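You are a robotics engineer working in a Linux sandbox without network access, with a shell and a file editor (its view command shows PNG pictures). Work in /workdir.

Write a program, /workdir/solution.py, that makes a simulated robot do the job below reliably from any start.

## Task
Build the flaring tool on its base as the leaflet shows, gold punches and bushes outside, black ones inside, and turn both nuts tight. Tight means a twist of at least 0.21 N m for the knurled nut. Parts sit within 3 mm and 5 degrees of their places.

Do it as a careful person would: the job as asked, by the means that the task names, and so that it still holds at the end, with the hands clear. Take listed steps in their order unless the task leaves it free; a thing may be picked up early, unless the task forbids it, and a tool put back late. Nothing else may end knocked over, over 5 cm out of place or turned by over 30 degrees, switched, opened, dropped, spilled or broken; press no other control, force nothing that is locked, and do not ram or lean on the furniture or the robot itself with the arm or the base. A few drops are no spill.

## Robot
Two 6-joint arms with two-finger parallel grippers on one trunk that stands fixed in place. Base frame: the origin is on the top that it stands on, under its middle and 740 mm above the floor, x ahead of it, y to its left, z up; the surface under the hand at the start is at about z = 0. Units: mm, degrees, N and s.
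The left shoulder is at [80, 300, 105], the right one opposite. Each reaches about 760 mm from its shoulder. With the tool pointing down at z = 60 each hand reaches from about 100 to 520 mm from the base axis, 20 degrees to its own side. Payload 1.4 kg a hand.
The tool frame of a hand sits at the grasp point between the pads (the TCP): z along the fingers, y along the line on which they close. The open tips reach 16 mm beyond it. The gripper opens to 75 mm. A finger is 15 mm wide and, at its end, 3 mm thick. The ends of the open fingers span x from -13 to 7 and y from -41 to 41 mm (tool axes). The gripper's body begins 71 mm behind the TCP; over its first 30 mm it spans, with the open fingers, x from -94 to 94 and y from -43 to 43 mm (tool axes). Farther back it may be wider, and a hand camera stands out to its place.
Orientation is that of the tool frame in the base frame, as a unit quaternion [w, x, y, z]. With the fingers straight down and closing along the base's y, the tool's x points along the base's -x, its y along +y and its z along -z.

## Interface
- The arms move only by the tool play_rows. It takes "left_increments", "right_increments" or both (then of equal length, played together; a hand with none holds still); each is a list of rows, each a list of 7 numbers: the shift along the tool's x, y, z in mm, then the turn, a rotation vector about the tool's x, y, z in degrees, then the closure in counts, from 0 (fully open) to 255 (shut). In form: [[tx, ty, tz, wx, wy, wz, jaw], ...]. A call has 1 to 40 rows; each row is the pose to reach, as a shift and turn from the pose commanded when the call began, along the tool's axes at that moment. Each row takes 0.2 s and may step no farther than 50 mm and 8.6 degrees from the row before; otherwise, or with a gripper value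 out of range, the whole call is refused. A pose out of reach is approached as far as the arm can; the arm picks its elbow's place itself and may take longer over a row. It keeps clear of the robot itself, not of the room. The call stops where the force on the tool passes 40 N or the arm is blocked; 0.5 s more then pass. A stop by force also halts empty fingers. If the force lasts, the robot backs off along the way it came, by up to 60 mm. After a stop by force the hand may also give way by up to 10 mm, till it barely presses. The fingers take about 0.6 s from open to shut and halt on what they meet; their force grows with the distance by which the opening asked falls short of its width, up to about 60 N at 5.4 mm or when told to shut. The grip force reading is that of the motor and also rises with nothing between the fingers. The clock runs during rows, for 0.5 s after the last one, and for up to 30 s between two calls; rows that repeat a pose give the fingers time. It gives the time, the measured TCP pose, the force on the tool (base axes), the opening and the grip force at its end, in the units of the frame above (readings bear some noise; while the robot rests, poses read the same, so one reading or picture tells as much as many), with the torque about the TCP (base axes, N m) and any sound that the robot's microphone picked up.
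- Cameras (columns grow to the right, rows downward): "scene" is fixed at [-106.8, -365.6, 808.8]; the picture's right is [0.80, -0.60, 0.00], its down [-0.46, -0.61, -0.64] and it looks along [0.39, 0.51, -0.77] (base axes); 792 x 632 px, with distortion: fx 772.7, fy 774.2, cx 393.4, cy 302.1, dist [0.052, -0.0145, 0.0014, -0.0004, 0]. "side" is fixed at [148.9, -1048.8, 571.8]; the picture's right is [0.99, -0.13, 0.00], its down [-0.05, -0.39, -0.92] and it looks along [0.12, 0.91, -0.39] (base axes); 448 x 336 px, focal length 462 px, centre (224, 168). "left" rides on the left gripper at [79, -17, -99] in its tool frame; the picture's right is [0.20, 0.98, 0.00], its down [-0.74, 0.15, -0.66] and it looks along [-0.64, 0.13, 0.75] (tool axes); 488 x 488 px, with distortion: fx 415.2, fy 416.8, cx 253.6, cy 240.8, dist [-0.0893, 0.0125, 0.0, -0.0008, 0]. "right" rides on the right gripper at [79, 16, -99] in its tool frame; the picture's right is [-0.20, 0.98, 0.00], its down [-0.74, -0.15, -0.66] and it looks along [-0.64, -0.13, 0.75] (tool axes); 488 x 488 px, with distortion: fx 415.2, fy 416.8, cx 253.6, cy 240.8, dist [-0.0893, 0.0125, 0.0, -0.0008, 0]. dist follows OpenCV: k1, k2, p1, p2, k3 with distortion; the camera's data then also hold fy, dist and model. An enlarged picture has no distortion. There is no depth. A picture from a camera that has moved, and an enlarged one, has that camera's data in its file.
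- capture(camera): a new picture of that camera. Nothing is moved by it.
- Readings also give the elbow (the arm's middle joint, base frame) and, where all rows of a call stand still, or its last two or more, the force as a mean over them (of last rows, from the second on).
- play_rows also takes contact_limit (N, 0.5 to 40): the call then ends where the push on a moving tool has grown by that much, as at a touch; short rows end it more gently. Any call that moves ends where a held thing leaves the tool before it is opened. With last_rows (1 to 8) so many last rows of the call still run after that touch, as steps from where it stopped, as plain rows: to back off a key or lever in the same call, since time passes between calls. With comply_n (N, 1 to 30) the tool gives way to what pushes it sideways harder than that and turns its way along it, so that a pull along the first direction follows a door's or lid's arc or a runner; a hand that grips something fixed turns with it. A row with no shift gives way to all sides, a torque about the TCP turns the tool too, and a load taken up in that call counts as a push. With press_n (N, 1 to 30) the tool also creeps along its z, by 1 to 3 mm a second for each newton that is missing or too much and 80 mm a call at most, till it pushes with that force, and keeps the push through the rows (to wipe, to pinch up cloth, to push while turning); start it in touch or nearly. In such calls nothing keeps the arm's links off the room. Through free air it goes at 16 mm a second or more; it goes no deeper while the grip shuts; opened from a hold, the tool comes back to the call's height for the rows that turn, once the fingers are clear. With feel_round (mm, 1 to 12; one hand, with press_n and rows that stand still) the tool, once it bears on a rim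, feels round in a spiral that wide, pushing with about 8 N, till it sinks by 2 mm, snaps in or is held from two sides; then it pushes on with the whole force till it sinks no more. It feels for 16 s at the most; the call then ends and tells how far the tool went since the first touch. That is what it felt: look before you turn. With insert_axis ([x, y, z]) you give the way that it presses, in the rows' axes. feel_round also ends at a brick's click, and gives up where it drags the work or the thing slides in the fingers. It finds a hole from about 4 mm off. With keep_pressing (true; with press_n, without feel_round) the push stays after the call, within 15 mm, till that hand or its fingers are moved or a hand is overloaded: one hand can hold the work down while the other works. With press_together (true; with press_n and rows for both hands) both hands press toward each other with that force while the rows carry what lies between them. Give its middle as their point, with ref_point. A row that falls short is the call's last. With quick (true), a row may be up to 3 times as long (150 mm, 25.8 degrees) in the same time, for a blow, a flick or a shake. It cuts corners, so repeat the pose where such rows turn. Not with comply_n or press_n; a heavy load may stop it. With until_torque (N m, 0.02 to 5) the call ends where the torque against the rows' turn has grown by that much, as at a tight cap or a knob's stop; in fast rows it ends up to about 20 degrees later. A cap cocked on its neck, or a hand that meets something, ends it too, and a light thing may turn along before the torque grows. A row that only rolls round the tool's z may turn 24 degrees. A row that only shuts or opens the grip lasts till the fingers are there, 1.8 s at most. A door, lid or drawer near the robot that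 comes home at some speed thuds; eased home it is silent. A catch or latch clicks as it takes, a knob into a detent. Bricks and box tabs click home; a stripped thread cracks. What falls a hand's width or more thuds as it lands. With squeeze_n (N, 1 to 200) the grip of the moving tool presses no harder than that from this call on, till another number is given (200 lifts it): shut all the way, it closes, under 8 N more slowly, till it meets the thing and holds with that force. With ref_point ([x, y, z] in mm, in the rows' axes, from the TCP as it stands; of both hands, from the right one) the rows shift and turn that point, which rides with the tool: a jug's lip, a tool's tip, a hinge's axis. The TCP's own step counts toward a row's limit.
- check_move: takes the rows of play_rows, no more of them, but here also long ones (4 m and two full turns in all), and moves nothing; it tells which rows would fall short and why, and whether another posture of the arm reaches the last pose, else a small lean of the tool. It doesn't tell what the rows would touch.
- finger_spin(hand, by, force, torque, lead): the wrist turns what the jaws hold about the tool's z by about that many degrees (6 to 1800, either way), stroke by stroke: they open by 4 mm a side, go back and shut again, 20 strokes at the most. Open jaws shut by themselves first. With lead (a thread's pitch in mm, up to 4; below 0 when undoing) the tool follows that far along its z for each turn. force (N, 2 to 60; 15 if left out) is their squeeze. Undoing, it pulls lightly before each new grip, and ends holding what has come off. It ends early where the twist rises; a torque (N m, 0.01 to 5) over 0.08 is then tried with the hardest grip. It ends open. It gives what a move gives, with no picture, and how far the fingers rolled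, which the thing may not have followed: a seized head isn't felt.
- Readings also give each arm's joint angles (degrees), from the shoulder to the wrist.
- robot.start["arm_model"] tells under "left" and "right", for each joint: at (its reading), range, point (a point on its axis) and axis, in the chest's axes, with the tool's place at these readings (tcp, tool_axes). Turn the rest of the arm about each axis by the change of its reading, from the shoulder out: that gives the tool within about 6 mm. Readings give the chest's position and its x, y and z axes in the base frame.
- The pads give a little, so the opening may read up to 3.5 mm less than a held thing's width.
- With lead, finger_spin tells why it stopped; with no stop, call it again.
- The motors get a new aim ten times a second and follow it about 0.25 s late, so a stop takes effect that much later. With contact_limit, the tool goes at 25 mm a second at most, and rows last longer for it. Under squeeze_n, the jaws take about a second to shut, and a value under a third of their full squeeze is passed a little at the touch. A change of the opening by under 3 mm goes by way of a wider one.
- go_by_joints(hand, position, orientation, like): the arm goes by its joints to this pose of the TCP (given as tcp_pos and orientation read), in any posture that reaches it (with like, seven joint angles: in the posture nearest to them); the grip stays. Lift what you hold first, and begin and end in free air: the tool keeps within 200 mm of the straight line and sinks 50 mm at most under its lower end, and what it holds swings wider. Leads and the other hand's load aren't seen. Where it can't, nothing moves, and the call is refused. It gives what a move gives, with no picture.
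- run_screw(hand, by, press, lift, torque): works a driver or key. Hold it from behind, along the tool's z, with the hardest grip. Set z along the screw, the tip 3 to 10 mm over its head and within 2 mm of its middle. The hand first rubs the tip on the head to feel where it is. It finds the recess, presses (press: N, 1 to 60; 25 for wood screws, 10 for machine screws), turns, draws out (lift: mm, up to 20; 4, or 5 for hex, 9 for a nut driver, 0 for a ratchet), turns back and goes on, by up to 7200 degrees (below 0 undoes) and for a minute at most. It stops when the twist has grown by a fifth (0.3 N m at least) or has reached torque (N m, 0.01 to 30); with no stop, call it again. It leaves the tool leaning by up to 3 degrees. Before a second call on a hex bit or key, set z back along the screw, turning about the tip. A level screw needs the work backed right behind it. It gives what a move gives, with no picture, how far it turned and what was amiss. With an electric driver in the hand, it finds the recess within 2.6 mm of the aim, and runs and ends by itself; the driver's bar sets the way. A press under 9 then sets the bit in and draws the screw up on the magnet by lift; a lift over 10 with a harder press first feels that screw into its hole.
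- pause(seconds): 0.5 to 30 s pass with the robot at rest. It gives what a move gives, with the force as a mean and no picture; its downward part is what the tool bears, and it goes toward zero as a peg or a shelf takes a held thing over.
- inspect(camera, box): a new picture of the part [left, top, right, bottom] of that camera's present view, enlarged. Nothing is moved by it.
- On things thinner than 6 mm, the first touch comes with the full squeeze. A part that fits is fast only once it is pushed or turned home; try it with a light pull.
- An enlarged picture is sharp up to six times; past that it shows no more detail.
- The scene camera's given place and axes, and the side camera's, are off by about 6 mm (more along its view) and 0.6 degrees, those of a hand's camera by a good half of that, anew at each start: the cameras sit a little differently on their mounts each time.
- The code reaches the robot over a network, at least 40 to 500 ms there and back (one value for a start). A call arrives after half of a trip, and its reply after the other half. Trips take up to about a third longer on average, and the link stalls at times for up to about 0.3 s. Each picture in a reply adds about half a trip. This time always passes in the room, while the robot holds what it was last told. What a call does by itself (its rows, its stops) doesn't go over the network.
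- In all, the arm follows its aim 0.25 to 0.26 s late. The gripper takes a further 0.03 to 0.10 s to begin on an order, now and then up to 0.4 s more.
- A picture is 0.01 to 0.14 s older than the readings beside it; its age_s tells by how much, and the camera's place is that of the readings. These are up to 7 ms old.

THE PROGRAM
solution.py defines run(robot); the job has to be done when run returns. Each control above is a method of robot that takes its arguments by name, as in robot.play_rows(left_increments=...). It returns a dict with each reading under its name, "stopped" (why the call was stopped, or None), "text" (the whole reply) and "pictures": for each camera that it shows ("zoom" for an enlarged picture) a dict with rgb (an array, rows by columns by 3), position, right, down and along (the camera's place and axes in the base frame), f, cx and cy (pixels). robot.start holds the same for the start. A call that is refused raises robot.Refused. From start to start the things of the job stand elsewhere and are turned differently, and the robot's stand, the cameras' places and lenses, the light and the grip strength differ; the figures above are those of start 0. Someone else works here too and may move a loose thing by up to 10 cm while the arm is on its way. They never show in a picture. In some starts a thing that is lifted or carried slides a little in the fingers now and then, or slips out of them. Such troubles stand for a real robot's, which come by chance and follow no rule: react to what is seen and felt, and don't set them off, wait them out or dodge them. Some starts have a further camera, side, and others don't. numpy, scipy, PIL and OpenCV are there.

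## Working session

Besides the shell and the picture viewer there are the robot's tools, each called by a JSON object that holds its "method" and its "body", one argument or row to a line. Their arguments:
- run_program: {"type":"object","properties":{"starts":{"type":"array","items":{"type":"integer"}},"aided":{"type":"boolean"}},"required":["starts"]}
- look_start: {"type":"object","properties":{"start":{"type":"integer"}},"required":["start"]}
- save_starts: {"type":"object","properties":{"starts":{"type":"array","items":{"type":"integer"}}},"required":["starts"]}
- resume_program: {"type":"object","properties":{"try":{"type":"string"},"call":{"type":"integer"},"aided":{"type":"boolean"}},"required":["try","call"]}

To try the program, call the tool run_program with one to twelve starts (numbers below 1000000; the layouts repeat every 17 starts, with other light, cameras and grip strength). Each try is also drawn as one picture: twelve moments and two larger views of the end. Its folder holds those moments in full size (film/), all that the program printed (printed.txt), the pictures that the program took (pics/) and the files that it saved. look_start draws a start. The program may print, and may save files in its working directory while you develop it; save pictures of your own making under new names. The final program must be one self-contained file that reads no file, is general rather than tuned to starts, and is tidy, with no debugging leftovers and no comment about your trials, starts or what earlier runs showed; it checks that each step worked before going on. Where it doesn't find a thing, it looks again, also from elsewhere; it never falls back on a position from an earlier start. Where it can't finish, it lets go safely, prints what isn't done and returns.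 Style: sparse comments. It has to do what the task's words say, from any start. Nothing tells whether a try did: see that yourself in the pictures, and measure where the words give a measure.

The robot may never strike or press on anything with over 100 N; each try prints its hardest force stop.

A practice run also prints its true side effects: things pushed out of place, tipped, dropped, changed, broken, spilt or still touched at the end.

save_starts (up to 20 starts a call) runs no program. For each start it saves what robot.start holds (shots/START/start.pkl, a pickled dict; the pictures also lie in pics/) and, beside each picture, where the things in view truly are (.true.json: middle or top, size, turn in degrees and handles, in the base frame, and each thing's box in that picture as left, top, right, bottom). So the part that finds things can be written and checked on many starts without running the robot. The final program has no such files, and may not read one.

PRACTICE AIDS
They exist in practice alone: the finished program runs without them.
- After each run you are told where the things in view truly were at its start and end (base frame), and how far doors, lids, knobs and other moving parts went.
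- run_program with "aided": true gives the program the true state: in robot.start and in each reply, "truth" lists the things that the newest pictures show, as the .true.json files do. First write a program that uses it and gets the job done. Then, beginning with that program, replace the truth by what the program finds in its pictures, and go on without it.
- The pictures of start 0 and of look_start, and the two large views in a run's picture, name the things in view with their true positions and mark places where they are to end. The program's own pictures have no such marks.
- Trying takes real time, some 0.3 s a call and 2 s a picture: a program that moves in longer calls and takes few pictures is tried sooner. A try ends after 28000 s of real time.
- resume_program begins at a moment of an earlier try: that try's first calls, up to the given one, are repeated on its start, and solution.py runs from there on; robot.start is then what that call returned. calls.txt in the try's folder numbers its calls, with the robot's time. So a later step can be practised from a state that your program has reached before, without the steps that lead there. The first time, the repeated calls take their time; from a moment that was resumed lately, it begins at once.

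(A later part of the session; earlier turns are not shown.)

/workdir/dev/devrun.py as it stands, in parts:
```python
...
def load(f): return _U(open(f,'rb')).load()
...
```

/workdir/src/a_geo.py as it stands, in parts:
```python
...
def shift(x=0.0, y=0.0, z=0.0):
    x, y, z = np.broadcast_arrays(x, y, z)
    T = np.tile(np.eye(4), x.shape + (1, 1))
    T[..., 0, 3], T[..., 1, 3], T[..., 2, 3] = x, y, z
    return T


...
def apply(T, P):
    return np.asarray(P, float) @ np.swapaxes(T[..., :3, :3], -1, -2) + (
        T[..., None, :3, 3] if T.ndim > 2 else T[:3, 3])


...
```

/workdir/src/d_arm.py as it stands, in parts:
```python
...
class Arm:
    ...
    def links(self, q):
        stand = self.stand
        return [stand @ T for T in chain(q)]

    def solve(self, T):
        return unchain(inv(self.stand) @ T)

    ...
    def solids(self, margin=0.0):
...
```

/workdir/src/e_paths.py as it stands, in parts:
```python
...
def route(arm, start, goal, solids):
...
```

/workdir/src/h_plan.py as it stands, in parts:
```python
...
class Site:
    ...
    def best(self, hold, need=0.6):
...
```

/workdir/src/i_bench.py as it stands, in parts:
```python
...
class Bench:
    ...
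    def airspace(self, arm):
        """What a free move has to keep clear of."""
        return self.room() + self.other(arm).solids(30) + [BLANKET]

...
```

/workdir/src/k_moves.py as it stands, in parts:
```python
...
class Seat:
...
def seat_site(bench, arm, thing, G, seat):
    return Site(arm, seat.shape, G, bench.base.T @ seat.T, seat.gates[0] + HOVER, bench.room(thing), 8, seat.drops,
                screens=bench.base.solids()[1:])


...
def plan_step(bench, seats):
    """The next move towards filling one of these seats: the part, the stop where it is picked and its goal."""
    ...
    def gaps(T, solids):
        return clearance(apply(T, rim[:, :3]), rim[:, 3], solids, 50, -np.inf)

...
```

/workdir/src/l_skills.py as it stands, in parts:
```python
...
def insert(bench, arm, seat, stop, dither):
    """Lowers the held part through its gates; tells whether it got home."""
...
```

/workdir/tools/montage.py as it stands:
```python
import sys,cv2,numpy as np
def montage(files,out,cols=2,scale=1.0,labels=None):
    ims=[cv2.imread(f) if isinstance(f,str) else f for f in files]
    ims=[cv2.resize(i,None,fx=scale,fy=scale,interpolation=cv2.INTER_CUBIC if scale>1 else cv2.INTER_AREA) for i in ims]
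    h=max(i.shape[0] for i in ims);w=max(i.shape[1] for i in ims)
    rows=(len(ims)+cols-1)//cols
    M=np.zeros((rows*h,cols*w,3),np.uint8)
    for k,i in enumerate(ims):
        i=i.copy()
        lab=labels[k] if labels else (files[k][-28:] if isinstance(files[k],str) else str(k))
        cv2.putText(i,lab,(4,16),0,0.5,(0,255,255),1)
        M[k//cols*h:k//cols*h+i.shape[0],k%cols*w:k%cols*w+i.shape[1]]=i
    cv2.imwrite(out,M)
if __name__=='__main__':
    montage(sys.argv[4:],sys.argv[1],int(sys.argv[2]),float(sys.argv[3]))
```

View /tmp/m.png

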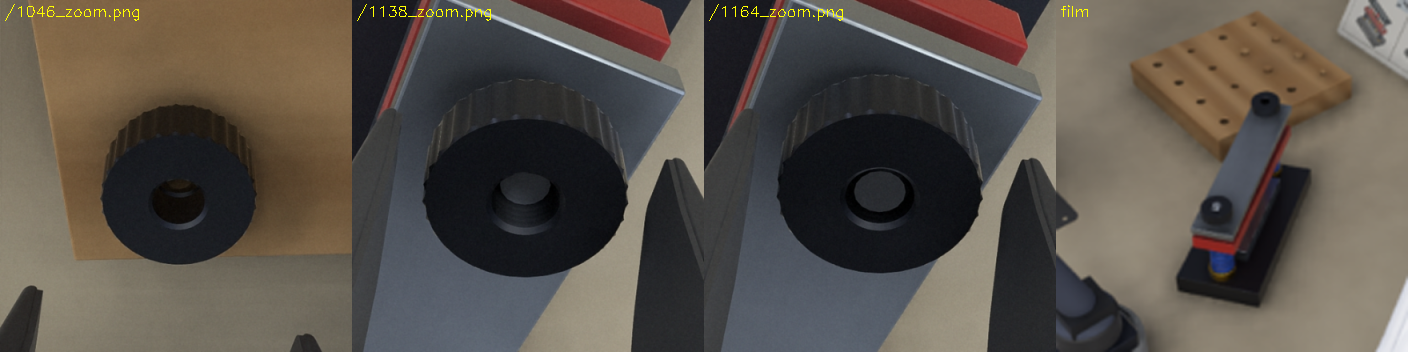

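```bash
cd /workdir; grep -h "nut \[" runs/024_start14/log.txt | sed 's/.*nut \[//; s/\].*//' | paste -sd'|'; for s in 34; do echo "-- $s"; awk '/== drag/{f=1} f' runs/029_start$s/log.txt | grep -v "checkpoint" | head -60 | cut -c1-170; done
```

```text
280.3  96.7 109.7|280.5  96.6 108.8|280.7  97.  107.8|280.1  96.2 106.8|280.2  96.1 105.9|279.9  96.2 104.9|280.7  97.1 103.9|280.2  96.3 103.2|280.   96.2 102.2|280.6  96.4 102.2|280.   95.8 102. 
-- 34
 137  150 == drag right [-78.8 -43.4] [262.9 107.7   0.   -0.    0.  148.8] [193.3  86.8   0.   -0.    0.  166.3] [195.5 102.9   0.   -0.    0.  178. ]
 144  166    fit#71 base          sup 0.91 sc 0.57 n 212 [-1.9  0.1  0.2 -0.1  0.   0. ] [0.4 0.9 0.6]
 147  174   grip 13.8
 150  177   dragged [13.5  3.3  0.7] [10.6, 6.5, -0.3]
 158  190    fit#80 base          sup 0.90 sc 0.50 n 461 [  6.4 -11.3  -0.1  -0.    0.   -5.8] [0.2 0.1 0.2]
 163  197    fit#82 base          sup 0.91 sc 0.50 n 557 [ 0.7 -0.3 -0.2 -0.   0.  -0.2] [0.1 0.2 0.2]
 163  197    now [211.1  92.6   0.   -0.    0.  169.5]
 163  197 == dowel left [338.2 505.2  20. ] seat 3 [ 0. -0.  3. -0. -0.  0.]
 168  207    fit#84 dowel         sup 0.95 sc 0.49 n 209 [-0.8  0.1 -0.  -0.1  0.   0. ] [0.3 0.2 0.6]
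 170  209    fit#86 dowel         sup 0.91 sc 0.51 n 272 [-0.5  0.5 -0.  -0.  -0.   0. ] [0.2 0.2 0.5]
 174  217   at [-0.3 -0.6  0.3 -0.   0.1  0.1]
 176  219   grip 8.5
 179  222    fit#95 dowel         sup 0.93 sc 0.56 n 170 [-0.6  0.1 -0.2  0.  -0.1  0. ] [0.3 0.1 0.5]
 179  222   place 1.8761140106987941 0.0 [-55.6   8.7 115.7  56.2   0.8  89.9]
 189  233    fit#98 dowel         sup 0.97 sc 0.47 n 140 [ 0.2 -0.  -0.2 -0.1  0.  -0. ] [0.4 0.1 0.6]
 190  233    fit#99 base          sup 0.05 sc 0.02 n 355 [-2.2 -2.4  0.3 -0.  -0.  -0.1] [0.7 1.  1. ]
 190  233 SETBACK the base is not where it was
 196  240    fit#102 dowel         sup 0.94 sc 0.52 n 169 [ 0.   0.   0.  -0.1 -0.  -0. ] [0.3 0.1 0.5]
 202  247    fit#104 dowel         sup 0.79 sc 0.36 n 169 [-0.   0.  -0.   0.  -0.1  0. ] [0.4 0.1 0.5]
 204  251    STOP play_rows 105 stopped in row 5 (left hand): the force on the tool passed its limit at 42 N (the readings are from after the stop); the commanded pose is
 205  252    STOP play_rows 106 stopped in row 3 (left hand): the force on the tool changed by as much as was asked; the commanded pose now lies on the row's line, as far
 208  257    fit#110 dowel         sup 0.06 sc 0.04 n 191 [-0.1 11.8  0.  -0.   0.   0. ] [0.7 0.5 0.7]
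 208  257 SETBACK the dowel did not stay where it was put
 230  266    fit#114 base          sup 0.29 sc 0.12 n 253 [-6.7 -0.6  0.  -0.   0.  -0.3] [1.  1.1 1. ]
 230  266    fit#114 base          sup 0.83 sc 0.46 n 241 [-20.1 -23.7  -0.1  -0.   -0.  -19.9] [0.5 0.6 1. ]
 233  280    fit#131 base          sup 0.87 sc 0.48 n 457 [-2.6  0.   0.  -0.   0.  -0.1] [0.2 0.1 0.2]
 236  285    fit#133 base          sup 0.64 sc 0.32 n 542 [-1.7 -0.6  0.1  0.   0.   0.1] [0.2 0.1 0.2]
 236  285    fit#114 board         sup 0.95 sc 0.47 n 572 [-0.1 -0.2  0.2 -0.  -0.   0.1] [0.3 0.3 1. ]
 239  291    fit#135 base          sup 0.91 sc 0.54 n 459 [ 3.5 -1.6  0.2 -0.1  0.1 -0.4] [0.5 0.3 0.3]
 239  291    fit#135 dowel         sup 0.73 sc 0.46 n 22 [ -0.    0.  -23.6   0.   -0.    0. ] [0.3 0.3 0.7]
 244  297    fit#137 base          sup 0.91 sc 0.56 n 468 [ 2.5 -1.1 -0.2 -0.   0.1 -0.4] [0.2 0.3 0.3]
 244  297    fit#137 dowel         sup 0.69 sc 0.48 n 19 [ -0.    0.  -23.3  -0.   -0.    0. ] [0.3 0.3 0.8]
 248  304    fit#139 base          sup 0.75 sc 0.43 n 498 [ 4.   2.1  0.3 -0.1  0.2 -0.2] [0.2 0.2 0.3]
 248  304    fit#139 dowel         sup 0.69 sc 0.45 n 22 [ -0.   -0.  -23.6   0.   -0.    0. ] [0.3 0.3 0.7]
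 251  310    fit#141 base          sup 0.92 sc 0.53 n 483 [ 4.6 -1.5  0.1 -0.1 -0.1 -0.3] [0.2 0.2 0.2]
 251  310    fit#141 dowel         sup 0.82 sc 0.47 n 16 [ -0.    0.  -23.7  -0.   -0.    0. ] [0.3 0.3 0.7]
 256  315    fit#143 base          sup 0.92 sc 0.57 n 559 [ 2.5 -0.3 -0.3 -0.1 -0.1 -0. ] [0.2 0.2 0.2]
 256  315    fit#143 dowel         sup 0.70 sc 0.49 n 23 [  0.    0.  -23.6  -0.    0.   -0. ] [0.3 0.3 0.6]
 260  324    fit#145 base          sup 0.89 sc 0.48 n 686 [ 4.4  0.1  0.  -0.2  0.1 -0.4] [0.2 0.1 0.2]
 260  324    fit#145 dowel         sup 0.74 sc 0.44 n 23 [ -0.   -0.  -23.5   0.   -0.    0. ] [0.3 0.3 0.7]
 260  324    fit#116 dowel         sup 0.25 sc 0.13 n 51 [ 0.7 -1.4  0.   0.   0.   0. ] [0.8 0.9 1. ]
 260  324    fit#116 dowel         sup 0.30 sc 0.17 n 70 [-3.6  5.7 -0.1  0.2 -0.1 -8.3] [0.7 0.6 1. ]
 260  324    fit#116 dowel         sup 0.24 sc 0.13 n 71 [-2.7  5.3 -0.1 -0.   0.  -4.2] [0.9 0.7 1. ]
 260  324    fit#116 dowel         sup 0.18 sc 0.08 n 72 [ 4.2  1.9 -0.1 -0.1  0.3  3.7] [0.8 1.5 1. ]
 260  324    fit#116 dowel         sup 0.14 sc 0.08 n 74 [ 3.8  1.6 -0.1 -0.1  0.3  3.7] [0.8 1.  1. ]
 261  324    fit#116 dowel         sup 0.07 sc 0.05 n 72 [-0.9 -0.5  0.  -0.   0.  -0. ] [2.  1.3 1. ]
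 261  324    fit#116 dowel         sup 0.00 sc 0.00 n 52 [0. 0. 0. 0. 0. 0.] [4. 4. 1.]
 261  324    fit#116 dowel         sup 0.04 sc 0.02 n 72 [-1.5 -1.6  0.  -0.   0.   0. ] [1.9 1.4 1. ]
 261  324    fit#116 dowel         sup 0.00 sc 0.00 n 56 [0. 0. 0. 0. 0. 0.] [4. 4. 1.]
 261  324    fit#122 dowel         sup 0.66 sc 0.33 n 71 [ 0.7  1.2 -0.1  0.1  0.3 -0.1] [0.5 0.5 1. ]
 261  324    fit#122 dowel         sup 0.68 sc 0.31 n 68 [ 0.9  1.2 -0.1  0.   0.1  0.4] [0.5 0.5 1. ]
 261  324       pin dowel [193.1 -76.1   4.9] 1.01 tilt 90 165
 261  324    fit#122 dowel         sup 0.28 sc 0.14 n 53 [-1.5  4.7 -0.1  0.2 -0.1 -0. ] [0.9 0.8 1. ]
 261  324    fit#122 dowel         sup 0.23 sc 0.12 n 54 [-2.   5.  -0.1  0.  -0.  -2. ] [1.  0.8 1. ]
 261  324    fit#122 dowel         sup 0.15 sc 0.08 n 70 [ 0.5  0.5 -0.   0.  -0.1 -0.3] [0.9 1.9 1. ]
 261  324    fit#122 dowel         sup 0.10 sc 0.05 n 73 [ 3.6  0.4 -0.1 -0.   0.1  0.7] [2.1 0.8 1. ]
 261  324    fit#122 dowel         sup 0.19 sc 0.11 n 72 [-5.5  3.2  0.  -0.  -0.  -0. ] [1.3 1.4 1. ]
 261  324    fit#123 dowel         sup 0.29 sc 0.17 n 70 [-1.6  3.  -0.  -0.1  0.1 13.9] [0.6 0.8 1. ]
 262  324    fit#123 dowel         sup 0.38 sc 0.19 n 72 [-1.5  3.  -0.  -0.1  0.1 14. ] [0.6 0.8 1. ]
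 262  324    fit#123 dowel         sup 0.09 sc 0.05 n 72 [-0.8 -0.4  0.  -0.   0.  -0. ] [1.8 1.1 1. ]
```

```bash
cd /workdir; sed -n '82,100p' runs/029_start34/calls.txt | cut -c1-140; python3 tools/montage.py /tmp/m.png 4 0.5 runs/029_start34/fits/{0080,0082,0099,0131}.jpg; ls runs/029_start34/film
```

```text
82 198.4 s capture
83 207.0 s play_rows
84 207.4 s inspect
85 209.2 s play_rows
86 209.6 s inspect
87 212.0 s play_rows
88 213.3 s play_rows
89 214.6 s play_rows
90 215.9 s play_rows
91 217.2 s play_rows
92 218.6 s play_rows
93 219.8 s play_rows
94 222.0 s play_rows
95 222.5 s inspect
96 231.8 s play_rows
97 233.1 s play_rows
98 233.5 s inspect
99 234.3 s capture
100 236.1 s play_rows
00_0s.png
01_22s.png
02_45s.png
03_76s.png
04_105s.png
05_139s.png
06_187s.png
07_234s.png
08_281s.png
09_353s.png
10_438s.png
11_518s.png
```

View /tmp/m.png

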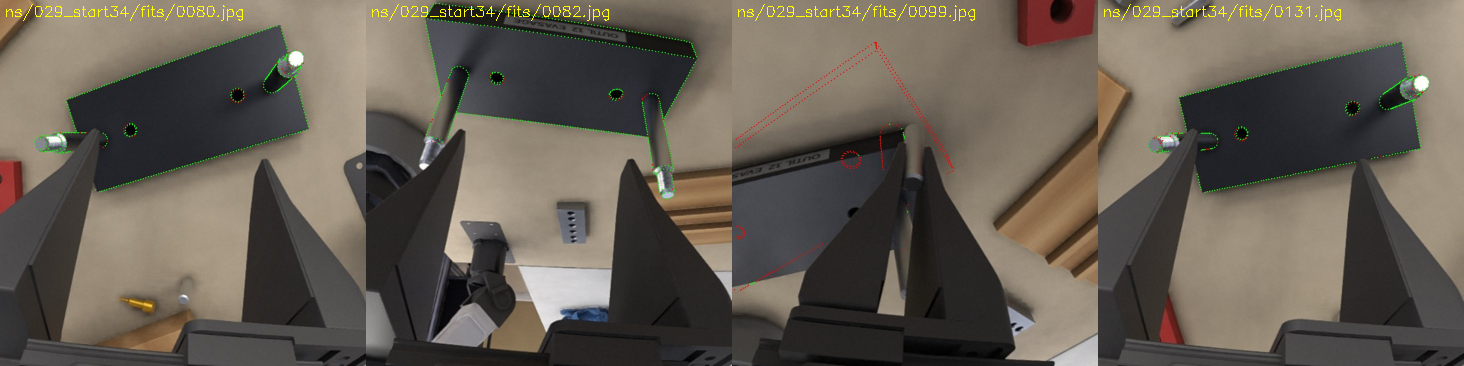

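```bash
cd /workdir/dev; cat > /tmp/dbg.py <<'E'
import sys; sys.path.insert(0,'/workdir/dev')
from benches import *
import m_main, e_paths
from m_main import *
b=load('/workdir/runs/029_start34/state/82.pkl')
print([a.q for a in b.arms],[a.rest for a in b.arms])
thing,stop,goal=plan_step(b,b.steps[0]); arm=stop.arm
q0=arm.solve(shift(z=stop.rise)@stop.tool); G=inv(stop.tool)@stop.part
w=route(arm,arm.q,q0,b.airspace(arm)); print('to pick',np.array(w))
def show(way,width,load):
    q=np.concatenate([np.linspace(a,c,12) for a,c in zip(way,way[1:])]); print(np.c_[arm.links(q)[-1][:,:3,3],arm.gaps(q,b.base.solids(),width,load)].round(0).astype(int).tolist())
show([arm.q]+list(w),30,None)
thing.on=arm; arm.load=np.c_[apply(G,thing.shape.spheres[:,:3]),thing.shape.spheres[:,3]]; arm.reply=dict(arm.reply,left_width=8.5)
s2=seat_site(b,arm,thing,G[None],goal).best(0); q1=arm.solve(shift(z=s2.rise)@s2.tool)
w=route(arm,q0,q1,b.airspace(arm)); print(q0,np.array(w)); show([q0]+list(w),8.5,arm.load)
print(apply(b.base.T,[(80,0,0),(-80,0,0)]))
E
python3 /tmp/dbg.py 2>&1 | tail -22; cd ..; grep -n -B12 -A6 "SETBACK the left arm" runs/029_start37/log.txt | cut -c1-160
```

```text
[array([-42.7, -12.6, 108.9,  77.5,  14. ,  61. ]), array([-41.5, -35.2, 115.1,  75.7,   0.1,   0.1])] [array([ 42., -35., 115.,  76.,   0.,   0.]), array([-42., -35., 115.,  76.,   0.,   0.])]
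to pick [[ 43.   16.6  95.7  68.5  -0.9 -92. ]]
[[216, 152, 154, 12], [235, 173, 151, 12], [252, 193, 147, 12], [268, 213, 144, 12], [284, 235, 140, 12], [300, 259, 135, 12], [317, 286, 129, 12], [332, 319, 123, 12], [344, 358, 115, 12], [351, 403, 106, 12], [349, 452, 96, 12], [338, 505, 85, 12]]
[ 43.   16.6  95.7  68.5  -0.9 -92. ] [[ 42.9  16.   88.4  76.4  -0.9 -92.1]
 [-55.5   7.1 111.3  62.3   0.9  90.1]]
[[338, 505, 85, 12], [338, 505, 88, 12], [338, 505, 91, 12], [339, 505, 95, 12], [339, 506, 98, 12], [339, 506, 101, 12], [339, 506, 104, 12], [339, 506, 107, 12], [339, 505, 110, 12], [338, 505, 114, 12], [338, 505, 117, 12], [338, 505, 120, 12], [338, 505, 120, 12], [352, 451, 116, 12], [356, 401, 112, 12], [353, 357, 108, 12], [345, 319, 103, 12], [337, 286, 98, 12], [329, 256, 94, 12], [322, 226, 89, 12], [314, 194, 83, 12], [302, 159, 78, 8], [286, 122, 73, -2], [260, 83, 67, 6]]
[[132.5 107.3   0. ]
 [289.8  78.    0. ]]
331- 262  368   home [0.1 0.2 0.7] [0.0, 0.3, 1.5]
332- 265  372    fit#178 base          sup 0.90 sc 0.56 n 512 [-1.1 -0.1  0.6 -0.4  0.1 -0.2] [0.1 0.1 0.2]
333- 265  372    fit#178 dowel         sup 0.86 sc 0.51 n 62 [-0.  -0.   1.1 -0.  -0.   0. ] [0.3 0.2 0.7]
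334- 265  372 checkpoint 178
335- 265  372 == dowel left [186.6 422.3  20. ] seat 2 [-0.  0.  3.  0. -0.  0.]
336- 267  377    fit#180 dowel         sup 0.94 sc 0.45 n 205 [-1.5  0.5 -0.3  0.3 -0.4 -0. ] [0.3 0.1 0.6]
337- 269  378    fit#182 dowel         sup 0.89 sc 0.44 n 270 [ 0.   0.  -0.3  0.  -0.1 -0. ] [0.3 0.1 0.5]
338- 271  386   at [-0.4 -0.1  0.3  0.2 -0.3  0.1]
339- 273  388   grip 8.6
340- 275  390    fit#191 dowel         sup 0.78 sc 0.34 n 205 [-0.3 -0.1  0.4 -0.2  0.4  0. ] [0.4 0.1 0.5]
341- 275  390   place 1.957526119432975 0.0 [-57.7  18.5 102.9  59.1   0.8  71.1]
342- 278  396    STOP play_rows 192 stopped in row 22 (left hand): the force on the tool passed its limit at 53 N (the readings are from after the stop); the co
343: 278  396 SETBACK the left arm was stopped: stopped in row 22 (left hand): the force on the tool passed its limit at 53 N (the readings are from after the s
344- 281  398    fit#195 dowel         sup 0.95 sc 0.53 n 201 [ 0.   0.1  0.  -0.1  0.1  0. ] [0.3 0.1 0.5]
345- 286  406    fit#197 dowel         sup 0.95 sc 0.52 n 193 [-0.1  0.   0.1  0.1 -0.1 -0. ] [0.3 0.1 0.5]
346- 288  410    STOP play_rows 199 stopped in row 3 (left hand): the force on the tool changed by as much as was asked; the commanded pose now lies on the row'
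347- 291  414    fit#203 dowel         sup 0.95 sc 0.52 n 193 [ 0.3  1.7  0.1 -0.4 -0.2  0. ] [0.1 0.3 0.6]
348- 323  451    fit#231 base          sup 0.84 sc 0.49 n 266 [-1.1 -3.9 -0.2 -0.   0.  -1.5] [0.5 0.7 1. ]
349- 327  459    fit#235 base          sup 0.82 sc 0.46 n 551 [-3.9 -2.6  0.1 -0.   0.  -0.5] [0.1 0.1 0.2]
```

```bash
cd /workdir; f() { grep -v "checkpoint\|fit#.* sup 0\.[0-2]" $1 | grep -B$3 -A$4 -m1 "$2" | cut -c1-150; }; f runs/029_start34/log.txt "cannot be fitted" 7 4; echo; f runs/029_start36/log.txt "cannot be fitted" 7 12; echo; grep -B2 "SETBACK the black" runs/029_start48/log.txt | cut -c1-150; grep "pin black\|== black punch" runs/029_start48/log.txt | cut -c1-120
```

```text
 343  443   probe [-2.   1.7  5.5] [0.9, -9.1, 11.5]
 344  445   place 9.080646455485427 0.0 [ 61.3   9.2 129.7  -1.  -47.4 -38.8]
 346  447    fit#215 dowel         sup 0.89 sc 0.56 n 172 [ 0.5  0.  -0.5 -0.   1.3  0. ] [0.1 0.1 0.3]
 348  447    fit#216 base          sup 0.94 sc 0.58 n 425 [-1.3  1.4  1.1 -0.   0.  -0.5] [0.4 0.5 0.2]
 349  450    fit#218 base          sup 0.93 sc 0.57 n 449 [-2.3  1.6  0.7 -0.   0.1 -0.3] [0.4 0.6 0.2]
 353  456   at gate 16 [-0.4  0.2  0.5]
 354  458   probe [-2.7  1.7  5.3] [2.6, -7.3, 10.8]
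 356  460 SETBACK the dowel cannot be fitted as it is held
 360  465    fit#228 dowel         sup 0.85 sc 0.48 n 173 [ 0.2 -0.2 -0.7  0.1  2.7 -0.2] [0.2 0.1 0.3]
 362  465 SETBACK no place to lay down the dowel
 367  472    fit#232 dowel         sup 0.84 sc 0.55 n 172 [ 0.2  0.  -0.2 -0.   1.6  0. ] [0.2 0.1 0.3]
 368  472 SETBACK no place to lay down the dowel

1009 1116 == gold punch right [134.9 -75.2   5.1] seat 9 [ -0.   0.  11.  -0. -55.  -0.]
1013 1127    fit#622 gold punch    sup 0.89 sc 0.51 n 282 [-1.   2.3  0.   0.   0.3  0.3] [0.5 0.1 0.4]
1013 1127   colour gold punch [np.float64(0.88), np.float64(0.01)]
1015 1130    fit#624 gold punch    sup 0.87 sc 0.49 n 274 [-1.1  0.2  0.2  0.   0.1  0.1] [0.5 0.1 0.3]
1018 1138   at [-2.3 -1.9  1.   0.6 -0.7 -0. ]
1020 1141   grip 10.6
1023 1143    fit#633 gold punch    sup 0.83 sc 0.45 n 224 [ 3.2 -0.3 -0.3 -0.6  1.4 -0.9] [0.3 0.1 0.4]
1023 1143 SETBACK the gold punch cannot be fitted as it is held
1027 1149    fit#637 gold punch    sup 0.86 sc 0.51 n 221 [ 0.3  0.2 -0.1 -0.2  0.4 -0.2] [0.3 0.1 0.4]
1031 1154    fit#639 gold punch    sup 0.92 sc 0.61 n 218 [ 0.1  0.1 -0.2 -0.2 -0.2 -0.2] [0.3 0.1 0.4]
1037 1164    fit#645 gold punch    sup 0.79 sc 0.40 n 199 [ 0.3 -3.8  0.8  0.1  0.  -0.4] [0.2 0.6 0.5]
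1060 1189    fit#665 base          sup 0.86 sc 0.45 n 414 [ 0.1 -0.2 -0.  -0.  -0.  -0. ] [0.4 0.4 1. ]
1060 1189    fit#665 board         sup 0.93 sc 0.44 n 301 [ 0.1  0.1  0.3  0.  -0.   0.1] [0.5 0.5 1. ]
1062 1189 == gold punch right [ 396.8 -439.3    5.7] seat 6 [  0.  -0.  11.  -0. -45.  -0.]
1066 1199    fit#670 gold punch    sup 0.81 sc 0.47 n 273 [ 0.5  2.7  1.3 -0.4 -0.2  0.4] [0.2 0.5 0.3]
1066 1199   colour gold punch [np.float64(0.85), np.float64(0.01)]
1067 1202    fit#672 gold punch    sup 0.95 sc 0.60 n 250 [-0.1  0.7  0.6 -0.5 -0.3  0.1] [0.2 0.5 0.2]
1070 1210   at [-1.3 -0.5  0.4  0.2 -0.4  0. ]
1072 1213   grip 10.6
1075 1215    fit#681 gold punch    sup 0.90 sc 0.62 n 185 [ 1.1 -0.2 -0.2 -0.1  0.4 -0.1] [0.3 0.2 0.4]

 746  794   colour black punch [np.float64(0.0), np.float64(0.89)]
 747  796    fit#583 black punch   sup 0.15 sc 0.09 n 291 [-1.4  1.2 -0.  -0.1  0.  -6.3] [0.3 0.7 0.6]
 747  796 SETBACK the black punch is not where it was
--
 814  864   colour black punch [np.float64(0.0), np.float64(0.88)]
 815  865    fit#630 black punch   sup 0.11 sc 0.06 n 290 [ 6.   7.   0.2 -0.2  0.  -9.1] [0.4 0.9 0.7]
 815  865 SETBACK the black punch is not where it was
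--
 876  935   colour black punch [np.float64(0.0), np.float64(0.98)]
 878  936    fit#677 black punch   sup 0.06 sc 0.04 n 289 [ 4.4 -1.3  0.  -0.1  0.  -7.8] [0.5 0.9 0.7]
 878  936 SETBACK the black punch is not where it was
--
 936 1002   colour black punch [np.float64(0.0), np.float64(0.96)]
 937 1003    fit#724 black punch   sup 0.00 sc 0.00 n 0 [0. 0. 0. 0. 0. 0.] [5.  5.  0.7]
 937 1003 SETBACK the black punch is not where it was
 122  129       pin black punch [621.  352.3   4.8] 1.22 tilt 83 -113
 123  129       pin black punch [621.1 352.4   4.8] 1.23 tilt 83 -112
 125  129       pin black punch [621.1 352.3   4.8] 1.27 tilt 83 -112
 141  156       pin black punch [435.1 407.1   5. ] 1.09 tilt 83 11
 628  692 == black punch left [435.1 407.1   5. ] seat 10 [ 0. -0. 11. -0. 80.  0.]
 741  785 == black punch left [621.1 352.3   4.8] [330.  450.    2.5] 13 [ -0.  -0.  13.   0. -60.  -0.]
 798  847       pin black punch [621.  352.3   4.8] 1.25 tilt 83 -112
 799  847       pin black punch [621.  352.3   4.8] 1.24 tilt 83 -112
 799  847       pin black punch [621.1 351.3   5. ] 1.16 tilt 82 -114
 801  847       pin black punch [620.9 352.2   4.8] 1.26 tilt 83 -112
 806  856       pin black punch [620.5 353.5   4.9] 1.17 tilt 83 -110
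 810  856 == black punch left [620.5 353.5   4.9] [355.  450.    2.5] 12 [  0.  -0.  13.  -0. -65.  -0.]
 860  917       pin black punch [621.  352.3   4.8] 1.25 tilt 83 -112
 860  917       pin black punch [621.  352.3   4.8] 1.24 tilt 83 -112
 861  917       pin black punch [621.1 351.2   5. ] 1.16 tilt 82 -114
 862  917       pin black punch [620.9 352.2   4.8] 1.25 tilt 83 -112
 867  926       pin black punch [620.5 353.3   4.9] 1.15 tilt 83 -110
 873  926 == black punch left [620.5 353.3   4.9] [405.  450.    2.5] 13 [ -0.  -0.  13.  -0. -60.  -0.]
 922  986       pin black punch [621.  352.4   4.8] 1.25 tilt 83 -112
 923  986       pin black punch [621.  352.4   4.8] 1.24 tilt 83 -112
 924  986       pin black punch [621.  351.2   5. ] 1.16 tilt 82 -114
 925  986       pin black punch [620.9 352.2   4.8] 1.25 tilt 83 -112
 929  995       pin black punch [620.6 353.4   4.9] 1.16 tilt 83 -111
 933  995 == black punch left [620.6 353.4   4.9] [405.  450.    2.5] 18 [ -0.  -0.  11.   0. -70.   0.]
 980 1053       pin black punch [621.  352.2   4.8] 1.26 tilt 83 -112
 981 1053       pin black punch [621.1 352.4   4.8] 1.27 tilt 83 -112
 981 1053       pin black punch [620.9 352.2   4.8] 1.27 tilt 83 -112
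 982 1053       pin black punch [620.9 352.3   4.8] 1.25 tilt 83 -112
 987 1063       pin black punch [620.3 354.    4.9] 1.1 tilt 83 -110
 993 1063 == black punch left [620.3 354.    4.9] [330.  450.    2.5] 20 [ -0.  -0.  11.   0. -65.  -0.]
1013 1096 == black punch left [319.  467.    4.8] seat 2 [-0.  0. 11.  0. 75.  0.]
```

```bash
cd /workdir; ls; wc -l src/*.py dev/*.py; cat solution.py
```

```text
benches
dev
old
pics
runs
shots
solution.py
src
start0
tools
viz
   145 src/a_geo.py
   135 src/b_shapes.py
   217 src/c_vision.py
   300 src/d_arm.py
    70 src/e_paths.py
    86 src/f_calib.py
   223 src/g_find.py
    89 src/h_plan.py
   131 src/i_bench.py
   199 src/j_survey.py
   199 src/k_moves.py
   270 src/l_skills.py
   148 src/m_main.py
    40 dev/arm0.py
    25 dev/benches.py
    50 dev/common.py
    78 dev/devrun.py
    14 dev/draw.py
   115 dev/edge0.py
    19 dev/kin0.py
    15 dev/mkviews.py
    25 dev/mock.py
    10 dev/sol_full.py
    26 dev/sol_skills.py
    14 dev/sol_survey.py
    35 dev/t_cal.py
    41 dev/t_find.py
     3 dev/t_mock.py
    45 dev/t_plan.py
    21 dev/truth.py
  2788 total
import sys,os,shutil; sys.path[:0]=['/workdir/dev','/workdir/src']
from devrun import *
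import m_main
RESUME_FROM=None
def run(robot):
    robot=Spy(robot)
    if RESUME_FROM: RESUME[0]='/workdir/runs/%s/state/%d.pkl'%RESUME_FROM; robot.n=RESUME_FROM[1]
    try: m_main.run(robot)
    except Exception as e: log(traceback.format_exc()); print('CRASH',repr(e))
    flush_pics(); log('calls',robot.n)
```

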